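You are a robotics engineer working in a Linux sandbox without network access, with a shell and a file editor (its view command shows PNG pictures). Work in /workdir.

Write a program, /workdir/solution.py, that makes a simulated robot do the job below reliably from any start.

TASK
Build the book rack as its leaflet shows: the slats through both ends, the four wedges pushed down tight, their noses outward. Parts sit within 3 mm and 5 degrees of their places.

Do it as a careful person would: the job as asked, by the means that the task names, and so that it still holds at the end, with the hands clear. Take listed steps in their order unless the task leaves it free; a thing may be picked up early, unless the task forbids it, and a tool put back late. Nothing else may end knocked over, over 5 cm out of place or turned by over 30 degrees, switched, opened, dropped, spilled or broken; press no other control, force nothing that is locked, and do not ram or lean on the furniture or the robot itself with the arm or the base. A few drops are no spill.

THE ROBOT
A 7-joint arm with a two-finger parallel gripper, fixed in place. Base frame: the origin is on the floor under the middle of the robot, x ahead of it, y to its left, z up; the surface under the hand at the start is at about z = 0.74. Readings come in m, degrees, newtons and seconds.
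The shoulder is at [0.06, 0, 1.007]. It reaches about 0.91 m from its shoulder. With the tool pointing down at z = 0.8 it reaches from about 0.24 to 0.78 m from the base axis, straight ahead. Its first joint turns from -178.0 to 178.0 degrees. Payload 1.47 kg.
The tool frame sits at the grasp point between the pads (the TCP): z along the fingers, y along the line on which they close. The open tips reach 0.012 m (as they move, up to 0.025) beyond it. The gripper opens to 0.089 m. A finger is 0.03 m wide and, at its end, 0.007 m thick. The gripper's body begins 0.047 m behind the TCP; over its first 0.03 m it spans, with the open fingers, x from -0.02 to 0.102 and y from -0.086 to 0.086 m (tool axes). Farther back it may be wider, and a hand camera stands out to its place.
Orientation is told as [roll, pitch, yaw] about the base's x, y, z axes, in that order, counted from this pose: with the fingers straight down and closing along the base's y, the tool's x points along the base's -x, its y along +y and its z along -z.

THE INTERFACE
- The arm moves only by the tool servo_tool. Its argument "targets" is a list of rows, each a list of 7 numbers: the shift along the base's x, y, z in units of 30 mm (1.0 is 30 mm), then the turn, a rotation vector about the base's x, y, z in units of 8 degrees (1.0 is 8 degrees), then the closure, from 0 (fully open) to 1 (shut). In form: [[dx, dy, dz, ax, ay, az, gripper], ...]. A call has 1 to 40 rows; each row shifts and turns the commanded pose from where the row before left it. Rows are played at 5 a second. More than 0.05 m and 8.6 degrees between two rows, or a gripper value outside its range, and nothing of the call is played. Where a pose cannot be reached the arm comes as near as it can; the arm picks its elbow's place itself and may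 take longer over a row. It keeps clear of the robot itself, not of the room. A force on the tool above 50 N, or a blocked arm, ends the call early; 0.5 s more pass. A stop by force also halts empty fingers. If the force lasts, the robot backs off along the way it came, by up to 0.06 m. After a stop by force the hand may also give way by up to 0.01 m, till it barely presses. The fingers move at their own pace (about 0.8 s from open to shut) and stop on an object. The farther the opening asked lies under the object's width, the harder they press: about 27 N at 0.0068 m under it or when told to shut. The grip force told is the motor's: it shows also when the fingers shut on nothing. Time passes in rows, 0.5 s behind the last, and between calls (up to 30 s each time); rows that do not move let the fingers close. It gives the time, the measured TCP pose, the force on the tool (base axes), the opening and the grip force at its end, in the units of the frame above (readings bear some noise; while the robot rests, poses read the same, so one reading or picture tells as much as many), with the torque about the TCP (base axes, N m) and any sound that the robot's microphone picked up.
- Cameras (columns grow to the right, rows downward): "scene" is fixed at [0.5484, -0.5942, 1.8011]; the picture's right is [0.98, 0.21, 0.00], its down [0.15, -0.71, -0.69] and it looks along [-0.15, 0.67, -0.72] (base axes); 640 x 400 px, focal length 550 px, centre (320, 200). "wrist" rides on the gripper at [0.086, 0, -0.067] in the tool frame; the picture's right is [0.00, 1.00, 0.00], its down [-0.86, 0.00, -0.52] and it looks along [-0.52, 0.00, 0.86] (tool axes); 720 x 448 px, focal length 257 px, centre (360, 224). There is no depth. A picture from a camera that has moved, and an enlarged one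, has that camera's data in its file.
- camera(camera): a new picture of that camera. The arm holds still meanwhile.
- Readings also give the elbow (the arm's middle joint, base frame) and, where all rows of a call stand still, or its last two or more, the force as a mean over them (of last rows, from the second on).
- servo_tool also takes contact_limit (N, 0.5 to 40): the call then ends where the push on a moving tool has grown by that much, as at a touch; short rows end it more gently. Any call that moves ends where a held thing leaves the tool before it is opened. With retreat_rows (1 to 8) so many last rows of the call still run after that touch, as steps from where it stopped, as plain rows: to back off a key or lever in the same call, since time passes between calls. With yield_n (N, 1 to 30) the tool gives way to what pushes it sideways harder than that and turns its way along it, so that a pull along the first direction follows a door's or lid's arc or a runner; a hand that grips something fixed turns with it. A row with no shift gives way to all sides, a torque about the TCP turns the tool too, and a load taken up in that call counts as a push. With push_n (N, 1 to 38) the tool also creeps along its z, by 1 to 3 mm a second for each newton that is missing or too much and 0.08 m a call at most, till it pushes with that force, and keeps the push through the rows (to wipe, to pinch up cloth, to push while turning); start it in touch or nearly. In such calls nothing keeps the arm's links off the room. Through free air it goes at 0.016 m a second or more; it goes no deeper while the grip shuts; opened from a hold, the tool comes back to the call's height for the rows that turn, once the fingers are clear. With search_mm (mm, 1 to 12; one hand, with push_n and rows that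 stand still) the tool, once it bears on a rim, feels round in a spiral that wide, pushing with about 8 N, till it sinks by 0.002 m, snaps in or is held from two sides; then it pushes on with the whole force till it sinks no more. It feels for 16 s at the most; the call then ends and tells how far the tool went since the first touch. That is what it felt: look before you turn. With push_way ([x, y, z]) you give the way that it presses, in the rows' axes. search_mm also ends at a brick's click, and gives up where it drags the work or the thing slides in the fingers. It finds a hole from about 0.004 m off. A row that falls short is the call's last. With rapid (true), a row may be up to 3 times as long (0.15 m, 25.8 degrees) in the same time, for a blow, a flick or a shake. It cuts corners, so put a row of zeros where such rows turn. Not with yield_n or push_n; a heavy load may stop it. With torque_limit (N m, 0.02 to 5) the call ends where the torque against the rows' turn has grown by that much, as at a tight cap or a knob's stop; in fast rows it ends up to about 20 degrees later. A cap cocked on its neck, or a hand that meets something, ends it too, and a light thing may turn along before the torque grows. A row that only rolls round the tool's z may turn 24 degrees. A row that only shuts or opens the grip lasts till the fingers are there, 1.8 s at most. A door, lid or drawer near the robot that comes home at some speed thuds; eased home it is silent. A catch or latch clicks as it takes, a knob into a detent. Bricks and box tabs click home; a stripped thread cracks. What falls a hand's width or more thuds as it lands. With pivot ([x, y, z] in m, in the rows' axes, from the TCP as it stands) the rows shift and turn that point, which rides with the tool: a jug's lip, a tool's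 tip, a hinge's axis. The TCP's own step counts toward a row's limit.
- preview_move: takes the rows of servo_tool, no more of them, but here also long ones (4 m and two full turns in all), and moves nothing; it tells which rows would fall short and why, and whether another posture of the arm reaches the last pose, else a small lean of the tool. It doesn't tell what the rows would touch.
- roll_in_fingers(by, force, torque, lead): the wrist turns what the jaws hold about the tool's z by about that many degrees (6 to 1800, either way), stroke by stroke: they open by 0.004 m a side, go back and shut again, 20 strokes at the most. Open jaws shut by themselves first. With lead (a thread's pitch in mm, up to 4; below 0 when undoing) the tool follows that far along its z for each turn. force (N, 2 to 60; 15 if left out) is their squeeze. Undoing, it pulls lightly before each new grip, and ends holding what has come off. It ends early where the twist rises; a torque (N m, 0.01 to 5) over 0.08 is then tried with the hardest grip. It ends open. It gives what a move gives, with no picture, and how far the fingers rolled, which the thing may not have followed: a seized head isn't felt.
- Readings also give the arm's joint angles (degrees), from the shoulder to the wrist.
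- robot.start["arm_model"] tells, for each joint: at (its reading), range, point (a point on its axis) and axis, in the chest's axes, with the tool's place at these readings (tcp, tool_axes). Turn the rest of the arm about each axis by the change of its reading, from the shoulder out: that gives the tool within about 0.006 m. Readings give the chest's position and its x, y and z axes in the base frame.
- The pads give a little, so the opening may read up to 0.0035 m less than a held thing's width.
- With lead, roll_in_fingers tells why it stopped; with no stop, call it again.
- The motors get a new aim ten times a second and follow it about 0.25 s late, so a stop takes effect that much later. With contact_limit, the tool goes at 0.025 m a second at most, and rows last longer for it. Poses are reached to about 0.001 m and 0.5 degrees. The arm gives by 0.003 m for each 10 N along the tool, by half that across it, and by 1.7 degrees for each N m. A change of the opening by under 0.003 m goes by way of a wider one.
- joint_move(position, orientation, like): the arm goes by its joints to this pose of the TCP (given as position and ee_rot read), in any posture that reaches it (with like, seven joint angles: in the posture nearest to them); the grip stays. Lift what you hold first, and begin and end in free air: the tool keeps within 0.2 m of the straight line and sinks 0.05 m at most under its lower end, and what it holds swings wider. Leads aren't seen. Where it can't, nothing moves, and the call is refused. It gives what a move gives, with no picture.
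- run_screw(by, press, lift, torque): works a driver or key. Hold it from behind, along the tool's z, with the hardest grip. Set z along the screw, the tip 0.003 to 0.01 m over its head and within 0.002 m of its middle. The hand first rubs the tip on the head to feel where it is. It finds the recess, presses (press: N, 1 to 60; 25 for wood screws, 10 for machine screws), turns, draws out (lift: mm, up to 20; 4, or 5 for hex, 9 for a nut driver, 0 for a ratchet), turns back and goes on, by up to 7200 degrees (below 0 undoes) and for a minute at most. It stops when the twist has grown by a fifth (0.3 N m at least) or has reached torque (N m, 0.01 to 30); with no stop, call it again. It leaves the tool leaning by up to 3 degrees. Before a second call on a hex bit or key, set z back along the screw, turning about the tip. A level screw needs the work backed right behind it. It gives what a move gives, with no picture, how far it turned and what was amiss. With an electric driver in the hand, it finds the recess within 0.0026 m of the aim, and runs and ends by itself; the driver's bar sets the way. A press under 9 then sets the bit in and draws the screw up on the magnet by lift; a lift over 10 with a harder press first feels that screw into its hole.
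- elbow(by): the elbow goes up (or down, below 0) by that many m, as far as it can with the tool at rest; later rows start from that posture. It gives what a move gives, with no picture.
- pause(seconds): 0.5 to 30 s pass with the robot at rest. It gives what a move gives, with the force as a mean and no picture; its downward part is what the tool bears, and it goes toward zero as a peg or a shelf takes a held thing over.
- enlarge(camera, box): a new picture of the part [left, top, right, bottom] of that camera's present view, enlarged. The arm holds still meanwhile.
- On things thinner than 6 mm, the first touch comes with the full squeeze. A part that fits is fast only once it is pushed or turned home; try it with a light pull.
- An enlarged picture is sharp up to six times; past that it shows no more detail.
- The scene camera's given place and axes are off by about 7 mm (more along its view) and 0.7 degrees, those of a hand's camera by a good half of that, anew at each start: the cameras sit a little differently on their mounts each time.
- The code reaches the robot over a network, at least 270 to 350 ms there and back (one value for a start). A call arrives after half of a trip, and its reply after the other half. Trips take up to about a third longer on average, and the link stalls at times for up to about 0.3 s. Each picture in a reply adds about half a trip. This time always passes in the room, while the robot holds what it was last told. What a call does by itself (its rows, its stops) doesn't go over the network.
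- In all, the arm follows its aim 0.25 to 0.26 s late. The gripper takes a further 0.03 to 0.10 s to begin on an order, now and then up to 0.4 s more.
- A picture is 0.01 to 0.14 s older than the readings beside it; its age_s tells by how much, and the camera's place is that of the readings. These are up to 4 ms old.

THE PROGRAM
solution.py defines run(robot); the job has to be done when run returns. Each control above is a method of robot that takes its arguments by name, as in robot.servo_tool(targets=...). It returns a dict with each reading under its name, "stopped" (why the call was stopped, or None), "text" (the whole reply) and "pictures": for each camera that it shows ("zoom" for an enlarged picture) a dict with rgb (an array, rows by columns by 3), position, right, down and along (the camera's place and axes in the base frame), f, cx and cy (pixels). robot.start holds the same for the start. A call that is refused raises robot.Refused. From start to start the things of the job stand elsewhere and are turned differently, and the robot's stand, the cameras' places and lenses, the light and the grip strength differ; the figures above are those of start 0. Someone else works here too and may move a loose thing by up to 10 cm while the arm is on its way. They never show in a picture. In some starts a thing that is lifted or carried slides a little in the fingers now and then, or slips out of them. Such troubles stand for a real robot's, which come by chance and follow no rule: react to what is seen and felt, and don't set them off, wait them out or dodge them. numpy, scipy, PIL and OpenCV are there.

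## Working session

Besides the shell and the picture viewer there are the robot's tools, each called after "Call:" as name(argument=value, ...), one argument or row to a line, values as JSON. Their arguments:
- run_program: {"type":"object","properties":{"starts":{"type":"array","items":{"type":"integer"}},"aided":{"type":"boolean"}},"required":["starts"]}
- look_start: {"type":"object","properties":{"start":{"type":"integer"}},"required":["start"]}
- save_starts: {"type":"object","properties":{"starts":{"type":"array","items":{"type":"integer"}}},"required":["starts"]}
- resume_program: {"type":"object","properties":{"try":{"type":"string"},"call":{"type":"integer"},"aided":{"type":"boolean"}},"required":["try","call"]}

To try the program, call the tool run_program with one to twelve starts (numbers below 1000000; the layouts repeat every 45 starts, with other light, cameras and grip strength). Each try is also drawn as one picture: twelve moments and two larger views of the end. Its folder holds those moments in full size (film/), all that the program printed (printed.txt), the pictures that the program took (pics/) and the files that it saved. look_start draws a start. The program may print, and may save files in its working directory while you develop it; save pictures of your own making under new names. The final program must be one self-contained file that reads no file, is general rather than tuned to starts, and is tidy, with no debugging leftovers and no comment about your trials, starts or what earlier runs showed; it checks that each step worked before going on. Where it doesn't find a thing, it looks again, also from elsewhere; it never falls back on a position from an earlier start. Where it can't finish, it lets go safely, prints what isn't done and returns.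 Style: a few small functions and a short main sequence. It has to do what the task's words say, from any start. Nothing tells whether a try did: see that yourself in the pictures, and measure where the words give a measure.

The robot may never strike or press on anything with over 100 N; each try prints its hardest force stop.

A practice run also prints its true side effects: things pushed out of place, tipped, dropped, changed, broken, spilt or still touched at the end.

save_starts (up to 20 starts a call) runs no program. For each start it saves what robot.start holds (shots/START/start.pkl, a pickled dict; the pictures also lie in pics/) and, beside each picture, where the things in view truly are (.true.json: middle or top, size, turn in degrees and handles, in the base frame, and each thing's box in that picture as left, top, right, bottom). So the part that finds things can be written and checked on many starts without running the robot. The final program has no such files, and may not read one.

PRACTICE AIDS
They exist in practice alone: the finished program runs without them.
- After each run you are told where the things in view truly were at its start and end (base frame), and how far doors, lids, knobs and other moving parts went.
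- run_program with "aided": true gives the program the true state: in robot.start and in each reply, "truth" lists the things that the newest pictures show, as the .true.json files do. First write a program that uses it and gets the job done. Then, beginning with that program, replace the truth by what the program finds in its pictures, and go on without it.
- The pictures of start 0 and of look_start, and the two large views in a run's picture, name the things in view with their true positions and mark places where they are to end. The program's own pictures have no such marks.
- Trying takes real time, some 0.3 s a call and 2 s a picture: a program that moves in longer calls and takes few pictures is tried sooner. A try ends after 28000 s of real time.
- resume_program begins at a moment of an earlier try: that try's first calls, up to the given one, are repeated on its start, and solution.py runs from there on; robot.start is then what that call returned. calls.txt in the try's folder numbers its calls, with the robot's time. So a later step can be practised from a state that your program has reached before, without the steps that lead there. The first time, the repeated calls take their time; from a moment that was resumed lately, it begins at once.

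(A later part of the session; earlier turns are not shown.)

```bash
cd /workdir/dev; cat p6_hand.py p5_plan.py
```

```text
# ---------------------------------------------------------------- picking, carrying, putting down

class Grip:
    """A way to hold a part, with the variants from which the handiest is taken.

    base, in the part's frame, lies between the fingertips, with its x away from the camera.
    The fingers come down from the hover height at the given opening, and go to the closed one.
    """

    def __init__(self, base, width, opening, hover, closed=0.0, turns=(0,), offsets=(0,), pitches=(0,), rolls=(0,)):
        self.base, self.width, self.opening, self.hover, self.closed = base, width, opening, hover, closed
        self.offset, self.pitches = offsets[0], pitches
        self.variants = list(itertools.product(turns, offsets, pitches, rolls))

    def tool(self, offset=0.0, pitch=0, roll=0):
        lift = 0.0155 * abs(np.sin(np.radians(pitch)))
        return self.base @ tool_pose((offset, 0, lift), 0, pitch, roll) @ shift(z=-fingertip(self.width))


NOSE_GRIP = 0.023       # from a wedge's back to the middle of the fingers, whose knuckles have to pass the end
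END_GRIP = Grip(pose((0, 0, 0.058), yaw=90), 0.018, 0.05, 0.075, turns=(0, 180), pitches=(0, -8, 8), rolls=(0, -4, 4))
SLAT_GRIP, STARTED_SLAT_GRIP = (
    Grip(shift(z=-0.0045), 0.042, 0.054, 0.1, 0.0403, turns, (0.015, 0, -0.015, 0.03, -0.03), (0, -5, 5, -10, 10), (0, -4, 4))
    for turns in ((0, 180), (0,)))
WEDGE_GRIP = Grip(pose((NOSE_GRIP, 0, -0.0268), yaw=180), 0.012, 0.04, 0.06, rolls=(0, -3, 3, -6, 6, -9, 9))


def heading(wedge):
    """Where the head of a wedge that lies points to."""
    return yaw_of(wedge @ pose(pitch=-90))


def fallen_grip(wedge, pitch, yaw=0, along=0.018, height=MM):
    """A grip on a wedge that lies: so far from its middle towards its head, with the hand so turned and leaning."""
    axes = pose(place(wedge, WEDGE.middle), yaw=heading(wedge)) @ pose((along, 0, 0), yaw=yaw)
    x, y, z = place(inv(axes) @ wedge, WEDGE.points).T
    base = axes @ shift(-0.011 * np.sign(pitch), (y.min() + y.max()) / 2, z[np.abs(x) < 0.008].min() + height)
    return Grip(inv(wedge) @ base, np.ptp(y), np.ptp(y) + 0.012, 0.06, pitches=[pitch])


class Hand:
    """The arm among the things of the latest survey, with the part that it holds."""

    def __init__(self, robot):
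        self.arm, self.survey = Arm(robot), None
        self.load = self.grip = None
        self.held = None        # the load's pose in the tool frame
        self.frame = None       # where the load was picked up; corrected in place when it is put down
        self.engaged = False    # whether the load is in the rack, so that it can't be put back

    @property
    def carried(self):
        return self.arm.tool @ self.held

    def others(self, frame):
        """The things that may hide the one at that pose."""
        things = [thing for thing in self.survey.things if thing[1] is not frame]
        return things + [(self.load, self.carried)] if self.load else things

    def sight(self, shape, frame, *spreads, view=None, about=None, least=0.38):
        """Correct a thing's pose, in place, from a close view; later spreads serve where the first fits badly."""
        view = view or self.arm.close_view(place(frame, shape.cloud))
        fit = best_fit((Fit(shape, frame.copy(), [view], spread, about, self.others(frame)) for spread in spreads),
                       least, enough=0.5)
        if fit is None:
            raise NotFound(f"{shape.name} is not where it was")
        frame[:] = fit.pose

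    def sight_load(self, view=None):
        """See how the load sits in the fingers, in which it may have slid down."""
        shape, corners = HELD_WEDGE if self.load is WEDGE else self.load, place(self.carried, self.load.corners)

        def fitted(view, sunk, slide, turn):
            return Fit(shape, shift(z=-sunk) @ view.tool @ self.held, [view],
                       [slide, 0.4, 1.5 * slide, turn, slide, turn], view.tool @ shift(z=0.015))

        def fits():
            close = view or self.arm.close_view(corners)
            yield from (fitted(close, 0, slide, 0.4) for slide in (1, 3, 8))
            wider = self.arm.close_view(np.r_[corners, corners - (0, 0, 0.035)])
            yield from (fitted(wider, sunk, 4, turn) for turn in (0.4, 4) for sunk in (0, 0.008, 0.016, 0.024))

        fit = best_fit(fits(), enough=0.5)
        if fit is None:
            raise Trouble(f"{self.load.name} is not in the fingers as it was")
        self.held = inv(fit.lines[0].view.tool) @ fit.pose

    def travel(self, goal, rest=2):
        """Go round or over everything to that tool pose, or to as near above it as is clear."""
        if self.arm.twisted and not self.load:
            self.arm.swing(drawn_in(tool_pose((*goal[:2, 3], LOOKOUT), yaw_of(goal @ DOWN))))
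        body, heights = hand_solid(self.arm.reading["width"]).outline(0.025), self.survey.heights()
        if self.load:
            body = np.r_[body, place(self.held, self.load.outline(0.012))]
            heights, hazard = grown(heights, 0.014) + 0.016, np.clip(0.07 - distance_to(~self.survey.table), 0, None)
        else:
            heights, hazard = grown(heights, 0.02).clip(END_TOP + 0.01) + 0.02, 0 * heights
        path = route(self.arm.aim, goal, body, heights, hazard)
        if path[0, 2] > self.arm.aim[2, 3] + MM:
            self.arm.rise(path[0, 2] - self.arm.aim[2, 3])
        self.arm.follow(path, 0.16 if self.load else 0.22, rest)

    def inspect(self, target, distance, turn, down, pitch=0):
        """Bring the camera to look at a point; turn tells how far it is from facing the robot."""
        self.travel(drawn_in(self.arm.facing(target, distance, bearing(target) + 180 + turn, down, pitch)))

    def carry(self, frame):
        self.travel(frame @ inv(self.held))
        self.sight_load()

    def tightness(self, opening, frame=None):
        """A function that tells what it costs to bring the hand, so far open, to a tool pose at that thing."""
        hand, heights = hand_solid(opening).outline(0.012), self.survey.heights([frame])
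        for shape, other in self.survey.things:
            if other is frame:
                heights += 0.004 * (heights > place(frame, shape.middle)[2] - TABLE - 0.002)
        margins = [(grown(heights, by), weight) for by, weight in ((0, 200), (0.01, 3), (0.02, 1))]
        return lambda tool: strain(tool) + sum(weight * (clearance(plan, place(tool, hand)) < -0.002)
                                               for plan, weight in margins)

    def choose_grip(self, frame, grip, goals):
        """The variant of a grip that best suits a part and one of its goals, after its cost."""
        cost, options = self.tightness(grip.opening, frame), []
        for turn, offset, pitch, roll in grip.variants:
            at_goal = min((strain(goal @ grip.tool(offset, pitch)) for goal in goals), default=0)
            options.append((cost(frame @ pose(yaw=turn) @ grip.tool(offset, pitch, roll)) + at_goal
                            + abs(offset - grip.offset) / 0.015 + 2 * (abs(offset) > 0.02)
                            + abs(pitch) / 6 + abs(roll) / 2, turn, offset, pitch, roll))
        return min(options)

    def free(self, slat):
        """Where a slat leaves the fingers no room, draw it aside, pressing on it with the shut fingertips."""
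        if self.choose_grip(slat, SLAT_GRIP, [])[0] < 100:
            return
        heights, options = self.survey.heights([slat]), []
        to_press, to_grip = (self.tightness(opening, slat) for opening in (0, SLAT_GRIP.opening))
        tool = min((way @ tool_pose((0, 0, SLAT_HALF + fingertip(0)), 0) for way in both_ways(slat)), key=to_press)
        for length, angle in itertools.product((0.02, 0.035, 0.05), range(0, 360, 30)):
            step = np.r_[arc((0, 0), length, [yaw_of(slat) + angle])[0], 0]
            swept = place(slat, SLAT.cloud) + step * np.array([0.5, 1])[:, None, None]
            bumps = (clearance(heights, swept) < -0.003).any() or self.survey.table[cells(swept)].mean() < 0.9
            room = min(to_grip(pose(step) @ way @ SLAT_GRIP.tool()) for way in both_ways(slat))
            options.append((200 * bumps + room + to_press(pose(step) @ tool) + 30 * length, tuple(step)))
        cost, step = min(options)
        if cost + to_press(tool) > 100:
            raise NoRoom("the hand cannot get at a slat")
        self.arm.set_opening(0)
        self.travel(shift(z=0.006) @ tool)
        self.arm.move(shift(z=0.006) @ tool, 0.1)
        self.arm.rise(-0.012, 0.02, contact_limit=3)
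        self.arm.move(pose(step) @ self.arm.aim, 0.03, push_n=6)
        self.arm.rise(0.05)
        slat[:3, 3] += step

    def pick(self, shape, frame, grip, goals=()):
        arm = self.arm
        if grip is SLAT_GRIP:
            self.free(frame)
        cost, turn, offset, pitch, roll = self.choose_grip(frame, grip, goals)
        if cost > 100:
            raise NoRoom(f"the hand cannot get at {shape.name}")
        frame[:] = frame @ pose(yaw=turn)
        arm.set_opening(grip.opening)
        hover = shift(z=grip.hover) @ frame @ grip.tool(offset, pitch, roll)
        self.travel(hover, rest=0)
        arm.move(hover, rest=2)
        if grip is WEDGE_GRIP:
            self.sight(WEDGE_HEAD, frame, [2, 2, 0.5, 0.5, 0.3, 2.5], [2, 3, 3, 4, 2, 2.5])
        elif shape is not WEDGE:
            self.sight(shape, frame, [2, 2, 1.5, 1.5, 1.5, 2.5])
        if shape is SLAT and lies_flat(frame):
            frame[:] = levelled(frame)
        tool = frame @ grip.tool(offset, pitch, roll)
        arm.move(shift(z=grip.hover - 0.03) @ tool, 0.1)
        if arm.move(tool, 0.05, contact_limit=6) and arm.tool[2, 3] > tool[2, 3] + 0.003:
            raise Trouble(f"the fingers met something on their way to {shape.name}")
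        arm.settle(tool)
        arm.set_opening(max(grip.closed, grip.width - MM) if roll and shape is WEDGE else grip.closed)
        for wider in np.array([0.4, 0.8, 0]) * MM:
            if shape is SLAT and not 2.3 < arm.reading["gripper_force"] < 6.5:
                arm.set_opening(grip.closed + wider)
        if not 0.5 * grip.width < arm.reading["width"] < grip.width + 0.004 or arm.reading["gripper_force"] < 2:
            raise Trouble(f"the fingers missed {shape.name}")
        self.survey.remove(frame)
        self.load, self.grip, self.held, self.frame = shape, grip, inv(grip.tool(offset, pitch)), frame
        self.engaged = False
        if roll and shape is WEDGE:
            arm.rise(0.034, 0.04)
            arm.set_opening(grip.closed)

    def turn_for(self, goal):
        """Count the load, which is alike both ways, as held the way that suits the wrist at the goal."""
        def cost(held):
            tool = goal @ inv(held)
            return strain(tool) + 0.002 * abs(coordinates(tool)[3] - coordinates(self.arm.aim)[3])

        self.held = min(both_ways(self.held), key=cost)

    def lower(self, frame):
        """Bring the load down until it bears, about at that pose."""
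        self.arm.go(shift(z=0.005) @ frame @ inv(self.held))
        self.arm.rise(-0.009, 0.02, contact_limit=3)

    def leave(self, opening):
        """Open the fingers so far; returns where the load was left."""
        self.frame[:] = self.carried
        self.survey.add(self.load, self.frame)
        self.load = None
        self.arm.set_opening(opening)
        return self.frame

    def release(self, rise):
        frame = self.leave(self.grip.width + 0.012)
        self.arm.rise(rise)
        return frame

    def put(self, goal):
        if self.load is WEDGE:
            self.travel(goal @ inv(self.held))
        else:
            self.turn_for(goal)
            self.carry(goal)
        self.lower(goal)
        return self.release(self.grip.hover)

    def feed(self, over):
        """Lower the wedge into the hole under that pose, feeling along the rim if need be; tells whether it went in."""
        arm, tip = self.arm, place(self.held, WEDGE_TIP)

        def off():
            return place(inv(over) @ arm.tool, tip) - WEDGE_TIP

        arm.settle(over @ inv(self.held), (0.8, 0.3, 1.2), tip)
        for reach in np.array([1.5, 1.5, 2.5, 2.5, 0]) * MM:
            arm.rise(-0.014 - off()[2], 0.02, contact_limit=3)
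            _, aside, height = off()
            if height < -0.009:
                return True
            if reach:
                across = -(aside + np.copysign(reach, aside)) * over[:3, 1]
                arm.move(pose(across) @ arm.aim, 0.003, push_n=2, push_way=[0, 0, -1])
        arm.move(over @ inv(self.held), 0.04, rest=1)
        return False

    def stow(self, goal):
        """Stand the wedge in a hole of the holder."""
        over = goal @ shift(z=0.033)
        self.carry(over)
        self.arm.move(over @ inv(self.held), 0.06)
        for aside in np.array([(0, 0), (2, 0), (-2, 0), (0, 3), (0, -3)]) * MM:
            if self.feed(over @ shift(*aside)):
                self.arm.rise((goal - self.carried)[2, 3] + 0.01, 0.02, contact_limit=3)
                return self.release(0.04)
        raise Trouble("the wedge does not go into the holder")

    def let_go(self, trouble):
        """Put the load back, or else down where it is, and draw the open hand up."""
        if self.load and not self.engaged and not isinstance(trouble, Slip):
            try:
                (self.stow if self.grip is WEDGE_GRIP else self.put)(self.frame.copy())
            except Trouble as further:
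                with contextlib.suppress(Trouble):
                    if not isinstance(further, Slip):
                        self.arm.rise(TABLE - place(self.carried, self.load.corners)[:, 2].min(), contact_limit=3)
        self.load = None
        for step, size in ((self.arm.set_opening, min(self.arm.reading["width"] + 0.014, 0.06)), (self.arm.rise, 0.08)):
            with contextlib.suppress(Trouble):
                step(size)


# ---------------------------------------------------------------- where things go

def patch(x, y):
    """A lattice of points over a rectangle."""
    xs, ys = (np.linspace(low, high, int((high - low) / 0.025) + 2) for low, high in (x, y))
    return np.array([(u, v, 0) for u in xs for v in ys])


# In the rack's frame, which is the first end's with x along the slats:
FLOOR = patch((-0.05, 0.284), (-0.066, 0.066))      # what the parts stand on
PATH = patch((-0.05, 0.322), (-0.066, 0.066))       # what the parts pass over
ROOM = patch((-0.165, 0.35), (-0.105, 0.105))       # what the hand passes over
STATIONS = [(x, y, heading) for x, heading in ((-0.035, 0), (0.09, 180), (0.213, 180)) for y in (-MORTISE_Y, MORTISE_Y)]
ZONE = {END: ROOM, SLAT: PATH, WEDGE: FLOOR}
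SPARE = 0.006
ELBOW_ROOM = 0.12       # from the first end to the middle of a part that is yet to be picked up


def crowding(gap, wanted):
    """What a gap costs: nothing when it is as wide as wanted, and much when it is too narrow."""
    return np.clip(1 - gap / wanted, 0, 1) ** 2 + 1000 * np.clip(SPARE - gap, 0, None) / SPARE


def strain(tool):
    """What it costs to hold the tool so: nothing while that is well within the arm's reach and the wrist's range."""
    slack = 176 - np.abs(wrist_turn(tool)) - 100 * (1 + tool[..., 2, 2])
    return (crowding(reach_left(tool) - 0.005, 0.015) + crowding(slack * MM, 0.03)
            + crowding(radius(wrist_of(tool)) - 0.25, 0.05) + crowding(0.1 * wrist_bend(tool) - 0.01, 0.03))


def cheapest(allowed, cost):
    """Of the poses on the allowed cells, turned anyhow, the one that costs least; and that cost."""
    coarse, options = PLAN[::2, ::2][allowed[::2, ::2]], []
    costs = np.array([cost(coarse, pose(yaw=yaw)) for yaw in range(0, 360, 6)])
    for turn in np.argsort(costs.min(1))[:8]:
        spots = PLAN[allowed & (norm(PLAN - coarse[costs[turn].argmin()], axis=-1) < 0.02)]
        for yaw in 6 * turn + np.arange(-3, 3):
            fine = cost(spots, pose(yaw=yaw))
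            options.append((pose(spots[fine.argmin()] + (0, 0, TABLE), yaw=yaw), fine.min()))
    return min(options, key=lambda option: option[1])


def gap_to(shape, frame):
    return distance_to(relief([(shape, frame)]) > 0)


def in_the_way(shape, frame, rack):
    return gap_to(shape, frame)[cells(place(rack, ZONE[shape]))].min() < SPARE or norm((frame - rack)[:2, 3]) < ELBOW_ROOM


def choose_site(survey, ends, slats):
    """Where to stand the first end, so that there is room to build and little has to be put aside."""
    fixed = survey.heights(ends + slats)
    needs = [(distance_to(fixed > 0), FLOOR, 0.03), (distance_to(fixed > 0.013), PATH, 0.02),
             (distance_to(fixed > 0.08), ROOM, 0.03), (distance_to(~survey.table), FLOOR, 0.07)]
    to_ends, to_slats = ([gap_to(shape, frame) for frame in frames] for shape, frames in ((END, ends), (SLAT, slats)))

    def cost(spots, turn):
        def gap(plan, zone):
            return stamped(plan, spots, place(turn, zone)).min(1)

        total = sum(crowding(gap(plan, zone), wanted) for plan, zone, wanted in needs)
        total += np.min([2 * crowding(gap(plan, ROOM), 0.03).clip(max=1) for plan in to_ends], axis=0)
        for plan, slat in zip(to_slats, slats):
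            total += 2 * crowding(gap(plan, PATH), 0.03).clip(max=1)
            total += np.clip((ELBOW_ROOM + 0.05 - norm((spots - slat[:3, 3])[:, :2], axis=1)) / 0.05, 0, 1)
        for x, y, heading in STATIONS:
            points = spots + place(turn, (x, y, 0))
            slack = np.abs(wrap(yaw_of(turn) + heading - bearing(points)))
            total += crowding((slack - 6) * MM, 0.03) + crowding(0.71 - radius(points), 0.07)
        return total + crowding(0.742 - radius(spots + place(turn, (0.288, 0, 0))), 0.05)

    site, cost = cheapest(survey.table & (radius(PLAN) < 0.72), cost)
    if cost > 100:
        raise NoRoom("there is no room to build")
    return site


def choose_parking(survey, shape, frame, rest, tools, site=None):
    """A level place off the site where a part, lying in that rest, can be held with each of those tool poses."""
    heights = survey.heights([frame])
    taken = (grown(heights, CELL) - heights > 0.003) | (heights > 0.014) | ~survey.table
    allowed = survey.table & (np.abs(radius(PLAN) - 0.55) < 0.17)
    if site is not None:
        taken |= grown(spanned(np.c_[cells(place(site, ZONE[shape]))]), 0.008) > 0
        allowed &= norm((PLAN - site[:3, 3])[..., :2], axis=-1) > ELBOW_ROOM + 0.01
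    level = distance_to(taken)
    corners, hand = place(rest, shape.corners), hand_solid(0.06).outline(0.03)
    footprint = patch(*np.transpose([corners.min(0), corners.max(0)])[:2])
    around = grown(heights + 0.008 * (heights > 0.014), 0.02)

    def cost(spots, turn):
        total = crowding(stamped(level, spots, place(turn, footprint)).min(1), 0.025)
        for tool in turn @ rest @ np.array(tools):
            body, poses = place(tool, hand), np.tile(shift(z=TABLE) @ tool, (len(spots), 1, 1))
            poses[:, :3, 3] += spots
            room = (body[:, 2] + heights[cells(spots)][:, None] - stamped(around, spots, body)).min(1)
            total += 1000 * (room < -0.002) + 2 * strain(poses)
        return total + norm((spots - frame[:3, 3])[:, :2], axis=1)

    spot, cost = cheapest(allowed, cost)
    if cost > 100:
        raise NoRoom(f"there is no room to put {shape.name} down")
    return shift(z=heights[cells(spot[:3, 3])]) @ spot @ rest


def clearance(heights, points):
    """How far the lowest of some points is above what stands under it."""
    return (points[..., 2] - TABLE - heights[cells(points)]).min(-1)


def route(start, goal, body, heights, hazard):
    """The way from above one tool pose to another on which a body clears the heights, yet stays low.

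    A hand that leans much is upright while it turns.
    """
    a, b = coordinates(start), coordinates(goal)
    share, power = np.linspace(0, 1, 41)[:, None], max(1, np.abs(np.r_[a[4:], b[4:]]).max() / 8)
    bulge, ways = share * (1 - share), []
    for haste in (-1, 0, 1):
        line = a + (share + haste * bulge * np.repeat([0, 1], 3)) * (b - a)
        if power > 1.5:
            line[:, 4:] = a[4:] * (1 - share) ** power + b[4:] * share ** power
        tools = np.array([tool_pose(c[:3], *c[3:]) for c in line])
        turned = body @ tools[:, :3, :3].transpose(0, 2, 1)
        for bend in itertools.product([0, -0.04, 0.04, -0.09, 0.09, -0.16, 0.16], repeat=2):
            path = line + 4 * bulge * np.r_[bend, 0, 0, 0, 0]
            path[:, 2] -= clearance(heights, turned + path[:, None, :3]).clip(max=0)
            steps = np.diff(path, axis=0)
            run = np.cumsum(np.r_[0, norm(steps[:, :2], axis=1) + 2 * MM * norm(steps[:, 3:], axis=1)])
            path[:, 2] = (path[:, 2] - np.abs(run - run[:, None])).max(1)
            spots = tools[:, :3, 3] = path[:, :3]
            awkward = (np.clip(np.abs(radius(spots) - 0.49) - 0.2, 0, None) + hazard[cells(spots)]
                       + 0.01 * np.clip(np.abs(bearing(spots) - 180 - path[:, 3]) - 168, 0, None)
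                       + np.clip(0.25 - wrist_bend(tools), 0, None))
            ways.append((spots[:, 2].mean() + 0.3 * spots[:, 2].max() + 0.1 * run[-1] + 10 * awkward.mean(), path))
    return min(ways, key=lambda way: way[0])[1]
```

```bash
cd /workdir/dev; cat p4_survey.py p3_arm.py; cat hooks.py sub.py
```

```text
# ---------------------------------------------------------------- the survey

CELL, PROBES = 0.004, 120
PLAN = np.stack(np.meshgrid(*[np.arange(-0.3, 0.95, CELL)] * 2, [0.0], indexing="ij"), -1)[:, :, 0]


def cells(points):
    index = np.rint((points[..., :2] - PLAN[0, 0, :2]) / CELL).astype(int).clip(0, len(PLAN) - 1)
    return index[..., 0], index[..., 1]


def stamped(plan, spots, offsets, layers=0):
    """By spot and offset, what a plan (or a stack of plans) holds at each offset from each spot."""
    stride = len(PLAN)
    steps = np.rint(offsets[:, :2] / CELL).astype(int) @ (stride, 1) + layers * stride ** 2
    return plan.take(np.ravel_multi_index(cells(spots), PLAN.shape[:2])[:, None] + steps, mode="clip")


def grown(plan, by):
    size = 2 * round(by / CELL) + 1
    return cv2.dilate(np.float32(plan), cv2.getStructuringElement(cv2.MORPH_ELLIPSE, (size, size)))


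def distance_to(mask):
    return np.minimum(CELL * cv2.distanceTransform(np.uint8(~mask), cv2.DIST_L2, 5), 1)


def spanned(indices):
    """The convex part of the plan that those cells span."""
    hull = cv2.convexHull(np.int32(indices)[:, ::-1].copy())
    return cv2.fillConvexPoly(np.zeros(PLAN.shape[:2], np.uint8), hull, 1) > 0


def relief(things):
    """How high above the table those (shape, pose) pairs stand in each cell."""
    height = np.zeros(PLAN.shape[:2])
    for shape, frame in things:
        points = place(frame, shape.cloud)
        np.maximum.at(height, cells(points), points[:, 2] + MM - TABLE)
    return height


def some(points, count):
    """A choice of those points that favours the outlying ones."""
    weights = ((points - points.mean(0))[:, :2] ** 2).sum(1)
    weights += 0.3 * weights.mean()
    return np.random.default_rng(0).choice(points, count, p=weights / weights.sum())


class Survey:
    """Views of the table from several places, and the things found in them so far."""

    def __init__(self, views):
        self.views, self.things = views, []
        self.colours = [log_colour(cv2.GaussianBlur(view.rgb, (3, 3), 0)) for view in views]
        like, seen = self.plans(GREEN, [TABLE])
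        green = cv2.morphologyEx(np.uint8((like * seen).max(0)[0] > 0.35), cv2.MORPH_OPEN, np.ones((3, 3)))
        _, patches, stats, _ = cv2.connectedComponentsWithStats(green)
        self.bare = (green > 0) & (stats[patches, cv2.CC_STAT_AREA] > 0.08 ** 2 / CELL ** 2)
        inner = np.argwhere(distance_to(~self.bare) > 0.02)
        if not len(inner):
            raise Trouble("the table is not to be seen")
        self.table = grown(spanned(inner), 0.02) > 0
        self.air = spanned(np.r_[inner, np.c_[cells(np.array([(-0.3, 0), (0, -0.3), (0.9, -0.3)]))]]) & ~self.table
        self.known = self.bare | self.air

    def add(self, shape, frame):
        self.things.append((shape, frame))
        self.known |= grown(relief(self.things[-1:]), 0.016) > 0
        return frame

    def remove(self, frame):
        self.things = [thing for thing in self.things if thing[1] is not frame]

    def plans(self, colours, heights):
        """By view, height and cell: how like those colours it looks, and whether it is seen at all."""
        plans = []
        for view, colour in zip(self.views, self.colours):
            like = np.float32(view.likeness(colour, colours))
            plans.append([view.sample(np.dstack([like, 1 - view.mask(view.blockers + self.things, z)]), PLAN + (0, 0, z))
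                          for z in heights])
        return np.moveaxis(plans, -1, 0)

    def likeness(self, shape, frame):
        """From 0 to 1: how far a shape at that pose has its colour in the views that show it."""
        points = place(frame, shape.cloud[shape.gap(shape.cloud) < -0.004])
        return np.median([view.sample(np.float32(view.likeness(colour, shape.colours)), points[None]).mean()
                          for view, colour in zip(self.views, self.colours) if view.shows(points).all()] or [0])

    def guesses(self, shape, rests, turn=180, apart=0.02, askew=40):
        """Poses, the best first, in which a shape has its colour inside it and not beside it.

        It is alike after the given turn. Any two guesses lie so far apart or so far askew.
        """
        shell = shape.grid(0.004, 0.012)
        shell = shell[np.abs(shape.gap(shell) - 0.008) < 0.004]
        probes = []
        for rest in rests:
            inside, outside = place(rest, some(shape.cloud, PROBES)), place(rest, shell)
            beside = np.abs(outside[:, 2] - inside[:, 2].mean()) < np.abs(inside[:, 2] - inside[:, 2].mean()).max()
            probes.append(np.r_[inside, some(outside[beside], PROBES)])
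        heights = np.arange(np.min(probes, (0, 1))[2] + 0.004, np.max(probes, (0, 1))[2] + 0.004, 0.008)
        like, seen = self.plans(shape.colours, heights)
        shown = seen.sum(0) > 1.5
        volume = np.exp((np.log(like + 0.05) * seen).sum(0) / (seen.sum(0) + 1e-3)) * shown
        likely = self.table & (radius(PLAN) < 0.8) & (grown(volume.max(0), 0.02) > 0.3)
        spots = PLAN[::2, ::2][likely[::2, ::2]]
        rows = []
        for rest, points in zip(rests, probes):
            layers = np.abs(points[:, 2:] - heights).argmin(1)
            for yaw in range(0, turn, 6):
                total, count = (stamped(plan, spots, place(pose(yaw=yaw), points), layers).reshape(-1, 2, PROBES).sum(2)
                                for plan in (volume, shown))
                scores = total / (count + 0.15 * PROBES) @ (1, -0.7)
                rows += [(scores[k], spots[k], yaw, rest) for k in np.argsort(-scores)[:50]]
        rows.sort(key=lambda row: -row[0])
        for _ in range(6):
            if rows:
                _, spot, yaw, rest = rows[0]
                yield pose(spot, yaw=yaw) @ rest
                rows = [row for row in rows
                        if norm(row[1] - spot) > apart or abs(wrap(360 / turn * (row[2] - yaw))) > askew]

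    def find(self, shape, rests, spread, hints=()):
        """The pose of one more thing of that shape, which is at one of the hints or lies in one of the rests."""
        hints = [hint for hint in hints if all(norm((hint - frame)[:3, 3]) > 0.02 for _, frame in self.things)]
        guesses = itertools.chain(hints, self.guesses(shape, [shift(z=TABLE) @ rest for rest in rests]))
        fit = best_fit(Fit(shape, guess, self.views, spread, blockers=self.things) for guess in guesses)
        if fit is None:
            raise Trouble(f"{shape.name} is not to be seen")
        return self.add(shape, fit.pose)

    def heights(self, without=()):
        """How high it is in each cell without the things at those poses. What is unknown rises steeply."""
        rest = [thing for thing in self.things if not any(thing[1] is frame for frame in without)]
        return np.maximum(relief(rest), np.minimum(3 * distance_to(self.known), 0.27))


# ---------------------------------------------------------------- the arm

DOWN = pose(pitch=180)
SHOULDER_AT = np.array([0.06, 0.0, 1.007])
UPPER_ARM, FOREARM = 0.2977, 0.3511
FULL_OPENING = 0.089
LOOKOUT = 1.09      # a height of the tool that is well clear of everything


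class Trouble(Exception):
    """A step went wrong; looking again may mend it."""


class Slip(Trouble):
    """The load has left the fingers."""


class NotFound(Trouble):
    """A thing is not where it was looked for."""


class NoRoom(Trouble):
    """There is no room for a part or for the hand."""


def tool_pose(xyz, yaw, pitch=0, roll=0):
    """The fingers point down; yaw is the heading along which the wrist camera looks."""
    return pose(xyz, roll, pitch, yaw) @ DOWN


def bearing(points):
    return np.degrees(np.arctan2(points[..., 1] - SHOULDER_AT[1], points[..., 0] - SHOULDER_AT[0]))


def radius(points):
    return norm((points - SHOULDER_AT)[..., :2], axis=-1)


def wrist_of(tool):
    return tool[..., :3, 3] - 0.2468 * tool[..., :3, 2]


def wrist_turn(tool):
    """About what the last joint reads at that pose."""
    return wrap(bearing(wrist_of(tool)) - 180 - yaw_of(tool @ DOWN))


def span_of(tool):
    """From the shoulder to the far end of the forearm."""
    arm, axis = wrist_of(tool) - SHOULDER_AT, tool[..., :3, 2]
    return arm - 0.076 * unit(arm - axis * (arm * axis).sum(-1, keepdims=True))


def reach_left(tool):
    """How much farther out the arm could hold that pose."""
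    return UPPER_ARM + FOREARM - norm(span_of(tool), axis=-1)


def wrist_bend(tool):
    """The sine of the angle by which the fingers point below the forearm. Near 0 the wrist turns over."""
    span, axis = span_of(tool), tool[..., :3, 2]
    length = norm(span, axis=-1)
    slope = (np.arccos(((FOREARM ** 2 + length ** 2 - UPPER_ARM ** 2) / (2 * FOREARM * length)).clip(-1, 1))
             - np.arcsin(span[..., 2] / length) + np.radians(12.75))
    return -np.sin(slope) * (axis * unit(span * (1, 1, 0))).sum(-1) - np.cos(slope) * axis[..., 2]


def drawn_in(tool):
    """That pose, or the first one on the way to the robot that is within reach."""
    for _ in range(3):
        tool = pose(min(reach_left(tool) - 0.005, 0) * unit((tool[:3, 3] - SHOULDER_AT) * (1, 1, 0))) @ tool
    return tool


def coordinates(tool):
    """Place, yaw, pitch and roll of a tool pose, with the yaw wound as the wrist can reach it."""
    roll, pitch, _ = Rotation.from_matrix((tool @ DOWN)[:3, :3]).as_euler("xyz", degrees=True)
    return np.r_[tool[:3, 3], bearing(wrist_of(tool)) - 180 - wrist_turn(tool), pitch, roll]


def difference(goal, frame):
    """The shift, and the turn about the base's axes, that bring a frame to a goal."""
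    return np.r_[goal[:3, 3] - frame[:3, 3], untwist(goal @ inv(frame))[3:]]


def moved(frame, six):
    result = twist(six) @ frame
    result[:3, 3] = frame[:3, 3] + six[:3]
    return result


class Arm:
    def __init__(self, robot):
        self.robot, self.reading, self.opening = robot, robot.start, FULL_OPENING
        self.aim = self.tool
        self.mount = inv(self.tool) @ camera_pose(robot.start["pictures"]["wrist"])
        self.lens = Lens()

    @property
    def tool(self):
        return pose(self.reading["position"], *self.reading["ee_rot"]) @ DOWN

    @property
    def twisted(self):
        return abs(self.reading["joint angles"][2]) > 35

    def play(self, frames, **limits):
        """Pass through the frames; tells whether one of the limits ended that early."""
        rows = [[*map(float, difference(b, a) / ([0.03] * 3 + [8] * 3)), 1 - self.opening / FULL_OPENING]
                for a, b in zip([self.aim] + frames, frames)]
        for first in range(0, len(rows), 40):
            self.reading = self.robot.servo_tool(targets=rows[first:first + 40], **limits)
            stopped = self.reading["stopped"] or ("out of reach" if "out of reach" in self.reading["text"] else "")
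            if stopped:
                self.aim = self.tool
                if limits and "as much as was asked" in stopped:
                    return True
                raise Slip("it slipped out of the fingers") if "left the tool" in stopped else Trouble(stopped)
        self.aim = self.tool if "push_n" in limits else frames[-1]
        return False

    def follow(self, path, speed=0.2, rest=0, **limits):
        """Go along a path of coordinates, easing in and out, then stand still for some rows."""
        steps = np.diff(path, axis=0)
        rows = np.cumsum(np.r_[0, np.maximum(5 * norm(steps[:, :3], axis=1) / speed, norm(steps[:, 3:], axis=1) / 8.3)])
        count = int(1.57 * rows[-1]) + 1
        times = rows[-1] * np.r_[(1 - np.cos(np.pi * np.arange(1, count + 1) / count)) / 2, np.ones(rest)]
        path = np.transpose([np.interp(times, rows, column) for column in np.transpose(path)])
        return self.play([drawn_in(tool_pose(c[:3], *c[3:])) for c in path], **limits)

    def move(self, goal, speed=0.2, rest=0, **limits):
        return self.follow([coordinates(self.aim), coordinates(goal)], speed, rest, **limits)

    def rise(self, by, speed=0.1, **limits):
        return self.move(shift(z=by) @ self.aim, speed, **limits)

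    def swing(self, goal):
        """Rise, go there through free air and arrive with the arm untwisted."""
        with contextlib.suppress(Trouble):
            self.rise(max(LOOKOUT - self.aim[2, 3], 0), 0.2)
        like = [bearing(wrist_of(goal)), 0, 0, 100, 0, 80, wrist_turn(goal)]
        turn = Rotation.from_matrix((goal @ DOWN)[:3, :3]).as_euler("xyz", degrees=True)
        try:
            self.reading = self.robot.joint_move(position=goal[:3, 3].tolist(), orientation=turn.tolist(),
                                                 like=list(map(float, like)))
            self.aim = self.tool
        except self.robot.Refused:
            self.move(goal)

    def settle(self, goal, tolerance=(1, 1, 1), tip=(0, 0, 0)):
        """Take out what friction in the joints leaves between a point that rides on the tool and its goal.

        The tolerance is in mm along the tool's axes.
        """
        for attempt in range(9):
            error, miss = difference(goal, self.tool), place(goal, tip) - place(self.tool, tip)
            if norm(error[3:]) > 0.6 and attempt < 2:
                self.play([moved(self.aim, error * np.repeat([0.6, 1], 3))])
            elif (np.abs(miss @ goal[:3, :3]) > np.array(tolerance) * MM).any():
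                self.play([pose(0.6 * miss) @ self.aim])
            else:
                return

    def go(self, goal, *precision):
        self.move(goal, 0.06)
        self.settle(goal, *precision)

    def set_opening(self, opening):
        self.opening = float(np.clip(opening, 0, FULL_OPENING))
        self.play([self.aim] * 2)

    def view(self, picture):
        tool = camera_pose(picture) @ inv(self.mount)
        return View(picture, self.lens, tool, [(hand_solid(self.reading["width"], camera=False), tool)])

    def wide_view(self):
        return self.view(self.robot.camera(camera="wrist")["pictures"]["wrist"])

    def close_view(self, points):
        """An enlarged picture of the part of the wrist camera's view that holds those points."""
        wide = self.robot.start["pictures"]["wrist"]
        size = np.array(wide["rgb"].shape[1::-1])
        local = place(inv(self.tool @ self.mount @ self.lens.error), points)
        pixels = np.clip(wide["f"] * local[:, :2] / local[:, 2:].clip(0.01) + size / 2, 0, size)
        half = size / 2 * np.clip((np.ptp(pixels, axis=0) / size).max() * 1.1, 1 / 6, 1)
        middle = np.clip((pixels.min(0) + pixels.max(0)) / 2, half, size - half)
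        box = [int(round(edge)) for edge in np.r_[middle - half, middle + half]]
        return self.view(self.robot.enlarge(camera="wrist", box=box)["pictures"]["zoom"])

    def facing(self, target, distance, yaw, down, pitch=0):
        """The tool pose that has the camera so far from the target, looking so many degrees down at it."""
        tool = tool_pose(np.zeros(3), yaw, pitch)
        eye = target - distance * pose(pitch=down, yaw=yaw)[:3, 0]
        return tool_pose(eye - (tool @ self.mount)[:3, 3], yaw, pitch)
"""dev only: logging wrappers around core"""
import sys,pickle,builtins,time,traceback,functools
sys.path.insert(0,'/workdir/dev')
import core,viz,warnings; warnings.simplefilter('ignore')
from core import *
_f=open('log.txt','w')
def log(*a): builtins.print(*a,file=_f,flush=True)
def both(*a): log('PRINT',*a); builtins.print(*a)
core.print=both
SC=np.array([1e3,1e3,1e3,1,1,1])
def fmt(x,p=1): return np.array2string(np.asarray(x,float),precision=p,suppress_small=True,max_line_width=200,separator=' ').replace('  ',' ').replace('  ',' ')
def pf(f): return fmt(np.r_[f[:3,3]*1e3,Rotation.from_matrix(f[:3,:3]).as_euler('xyz',degrees=True)])
class St: n=0; calls=0; job=None; depth=0; truth=None; pics=[]
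class Proxy:
    def __init__(s,r): s.r=r; s.start=r.start; s.Refused=r.Refused
    def __getattr__(s,k):
        f=getattr(s.r,k)
        def g(**a):
            St.calls+=1
            try: r=f(**a)
            except s.Refused as e: log('REFUSED',k,str(e)[:300]); raise
            if r.get('truth'): St.truth=r['truth']
            if k in('servo_tool','joint_move'):
                lim={x[:4]:y for x,y in a.items() if x not in('targets','position','orientation','like','push_way')}
                snd=[l for l in r['text'].split('\n') if 'sound' in l or 'heard' in l or 'thud' in l]
                if (lim and lim.get('cont')!=6) or r['stopped'] or snd or (k=='joint_move' and St.calls<5) or norm(r['wrist_force'])>5 or 'out of reach' in r['text']:
                    log('   c%d t%.0f'%(St.calls,r['time_s']),k[:5],len(a.get('targets',[])),lim,'at',fmt(np.array(r['position'])*1e3),r['ee_rot'],'F',r['wrist_force'],r.get('mean force',''),'w',r['width'],(r['stopped'] or '').replace('the force on the tool changed by as much as was asked','TOUCH')[:90].split('; the comm')[0],*snd, r['joint angles'] if k=='joint_move' else '')
            return r
        return g
_fi=Fit.__init__
def fi(f,shape,guess,views,spread,*a,**k):
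    _fi(f,shape,guess,views,spread,*a,**k)
    if len(views)>2: St.sv.append('%s %.2f'%(shape.name.split()[-1],f.score)); return
    St.n+=1
    log('   fit',St.n,shape.name,'%.2f'%f.score,'off',fmt(untwist(inv(guess)@f.pose)*SC),'pose',pf(f.pose))
    if shape is HELD_WEDGE: v=views[0]; pickle.dump((cv2.imencode('.jpg',v.rgb,[1,95])[1],v.told,v.f,v.centre,v.tool,v.lens.error,v.lens.tint,guess),open('held%03d.pkl'%St.n,'wb'))
    if f.lines: cv2.imwrite('fit%03d.jpg'%St.n,viz.overlay(f,0,label=str(St.n)),[1,80])
    else: cv2.imwrite('fit%03d.jpg'%St.n,views[0].rgb[...,::-1])
Fit.__init__=fi; St.sv=[]
def trace(cls,name,after=None):
    f=getattr(cls,name)
    def g(s,*a,**k):
        St.job=s if cls is not Arm else St.job
        d=[x.name if isinstance(x,Shape) else pf(x) if getattr(x,'shape',0)==(4,4) else x for x in a if not isinstance(x,(list,View,Grip))]
        log(' '*St.depth+'>',name,*d,'c%d'%St.calls); St.depth+=1
        try: r=f(s,*a,**k)
        finally: St.depth-=1
        if after: after(s,r)
        return r
    setattr(cls,name,g)
def surveyed(j,r):
    log('   survey',*St.sv,'| t%.0f'%j.arm.reading['time_s']); St.sv=[]
    log('   ends',*map(pf,j.ends),'slats',*map(pf,j.slats),'wedges',len(j.wedges))
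_S=Survey.__init__
def si(s,views):
    St.pics.append((St.calls,[(v.rgb,v.told,v.f,v.centre,v.tool) for v in views],views[0].lens.error.copy()))
    if St.keep: pickle.dump(St.pics[-1],open('survey%d.pkl'%St.calls,'wb'))
    _S(s,views)
Survey.__init__=si; St.keep=True
def state(j):
    N=lambda k:(k[0] is SLAT,*k[1:])
    return dict(site=j.site,ends=j.ends,holes=j.holes,fitted={N(k):v for k,v in j.fitted.items()},error=j.arm.lens.error,closure=1-j.arm.opening/FULL_OPENING,mount=j.arm.mount,tint=j.arm.lens.tint)
_la=Job.look_around
def la(j,*a):
    pickle.dump(state(j),open('state%d.pkl'%St.calls,'wb')); return _la(j,*a)
Job.look_around=la
trace(Job,'look_around',surveyed)
trace(Job,'calibrate',lambda j,r:log('   lens',fmt(untwist(j.arm.lens.error)*SC,2)))
trace(Job,'press',lambda j,r:None)
for n in 'stand_first_end fit_slat fit_wedge fit_second_end tighten let_go push_slat retrieve_wedge insert_wedge find_fallen_wedge stow feed free move_rack uncover'.split(): trace(Job,n)
trace(Hand,'pick',lambda j,r:log('   held: width',j.arm.reading['width'],'grip',j.arm.reading['gripper_force'],pf(j.held)))
trace(Hand,'carry'); trace(Hand,'put')
_rt=core.route
def rt(start,goal,body,*a):
    p=_rt(start,goal,body,*a); log('   route z %.0f..%.0f..%.0f'%(p[0,2]*1e3,p[:,2].max()*1e3,p[-1,2]*1e3),'goal',fmt(coordinates(goal)*SC),'turn %.0f'%(p[-1,3]-p[0,3]),'bend %.0f'%(1e3*norm(p[20,:2]-(p[0,:2]+p[-1,:2])/2)));return p
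core.route=rt
_bt=core.bare_tenon
def bt(v,s): r=_bt(v,s); log('   bare %.1f'%(r*1e3)); return r
core.bare_tenon=bt
def go(robot):
    try: core.run(Proxy(robot))
    except Stop: pass
    except Exception: log(traceback.format_exc()); builtins.print('CRASH',traceback.format_exc()[-300:])

def resume(robot,run,call,step,start):
    """continue from the look_around that began after that call"""
    st=pickle.load(open(f'/workdir/runs/{run}/state{call}.pkl','rb'))
    s0=pickle.load(open(f'/workdir/shots/{start}/start.pkl','rb'))
    robot.start['pictures']=s0['pictures']; j=Job(Proxy(robot))
    j.site,j.ends,j.holes=st['site'],st['ends'],st['holes']; j.fitted={(SLAT if k[0] else WEDGE,*k[1:]):v for k,v in st['fitted'].items()}
    j.arm.lens.error,j.arm.opening,j.arm.mount,j.arm.lens.tint=st['error'],(1-st['closure'])*FULL_OPENING,st['mount'],st['tint']
    j.arm.lens.calibrated=True
    return j

_ps=Job.push_slat
def ps(j,side,out):
    arm=j.arm; mv=arm.move
    def ft():
        R=j.carried[:3,:3]; r=arm.reading
        return np.r_[np.array(r['wrist_force'])@R, np.array(r['ft_torque'])@R*100]
    base=ft()
    log('   base',fmt(base),'w',arm.reading['width'],arm.reading['gripper_force'],'slat',pf(inv(seat(j.rack,side))@j.carried))
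    def move(*a,**k):
        r=mv(*a,**k); log('   ft',fmt(ft()-base),'w',arm.reading['width'],arm.reading['gripper_force'],'slat',pf(inv(seat(j.rack,side))@j.carried)); return r
    arm.move=move
    try: return _ps(j,side,out)
    finally: del arm.move
Job.push_slat=ps
_so=Arm.set_opening
def so(a,o):
    _so(a,o)
    if .039<o<.043 and o!=.04: log('   opening %.1f -> %.1f F %.1f'%(o*1e3,a.reading['width']*1e3,a.reading['gripper_force']))
Arm.set_opening=so
trace(Job,'park')
class Stop(Exception): pass
def until(name):
    def stop(*a): raise Stop()
    setattr(Job,name,stop)

trace(Job,'park_wedge'); trace(Job,'study_wedge',lambda j,r:log('   studied',*St.sv,pf(r)) or St.sv.clear())
_cb=core.cream_body
def cb(views,centre,things):
    pts=_cb(views,centre,things); St.sv.clear()
    names={id(v):k for k,v in vars(core).items() if isinstance(v,Shape)}
    pickle.dump(([(v.rgb,v.told,v.f,v.centre,v.tool) for v in views],views[0].lens.error,views[0].lens.tint,centre,[(names[id(s)],f) for s,f in things]),open('study%d.pkl'%St.calls,'wb'))
    log('   cream',len(pts),'c%d'%St.calls); return pts
core.cream_body=cb
def drops(shape,seed):
    """let the load go at a random place of its first carry in each step"""
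    rng=np.random.default_rng(seed); armed=set(); _tr=Hand.travel
    def travel(j,goal,*a,**k):
        key=(j.count(SLAT),j.count(WEDGE))
        if j.load is not shape or key in armed or (shape is WEDGE and j.grip is not WEDGE_GRIP): return _tr(j,goal,*a,**k)
        armed.add(key); arm=j.arm; play=arm.play; share=rng.uniform(.12,.95)
        def cut(frames,**lim):
            if len(frames)<9 or norm(frames[-1][:2,3]-arm.aim[:2,3])<.03: return play(frames,**lim)
            frames=frames[:40]; n=int(share*len(frames)); frames=frames[:n+4]
            rows=[[*map(float,difference(b,a)/([.03]*3+[8]*3)),1-(arm.opening if i<n-1 else j.grip.width+.008)/FULL_OPENING] for i,(a,b) in enumerate(zip([arm.aim]+frames,frames))]
            arm.reading=arm.robot.servo_tool(targets=rows); arm.aim=arm.tool; arm.opening=j.grip.width+.008
            log('   DROP at %.2f'%share,pf(frames[n]@j.held)); raise Slip('dropped on purpose')
        arm.play=cut
        try: return _tr(j,goal,*a,**k)
        finally: del arm.play
    Hand.travel=travel

def go_on(robot,table,steps=1):
    """table: (run,call,step index); the one whose calls.txt time matches is taken"""
    import re
    t=robot.start['time_s']
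    def when(run,call):
        for l in open(f'/workdir/runs/{run}/calls.txt'):
            m=re.match(r'\s*(\d+)\D+([\d.]+)',l)
            if m and int(m[1])==call: return float(m[2])
    run,call,k=min(table,key=lambda r:abs(when(*r[:2])-t)); log('resume',run,call,t,when(run,call))
    job=resume(robot,run,call,k,int(run.split('start')[1])%45)
    S=[(job.calibrate,),(job.stand_first_end,),(job.fit_slat,-1),(job.fit_slat,1),(job.fit_wedge,0,-1),(job.fit_wedge,0,1),(job.fit_second_end,),(job.fit_wedge,1,-1),(job.fit_wedge,1,1),(job.tighten,)]
    try:
      for step,*d in S[k:k+steps]:
        for attempt in range(3):
            try: job.look_around(attempt); job.straighten_rack(); step(*d); break
            except Trouble as e: both(step.__name__,d,e); job.let_go(e)
        else: return both('failed')
      both('done')
    except Exception: log(traceback.format_exc()); builtins.print('CRASH',traceback.format_exc()[-300:])
def sub(fn,a,b,n=1):
    fn='/workdir/dev/'+fn
    s=open(fn).read(); assert s.count(a)==n,(fn,a,s.count(a)); open(fn,'w').write(s.replace(a,b))
def between(fn,a,b,new):
    fn='/workdir/dev/'+fn
    s=open(fn).read(); i=s.index(a); j=s.index(b,i); open(fn,'w').write(s[:i]+new+s[j:])
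```

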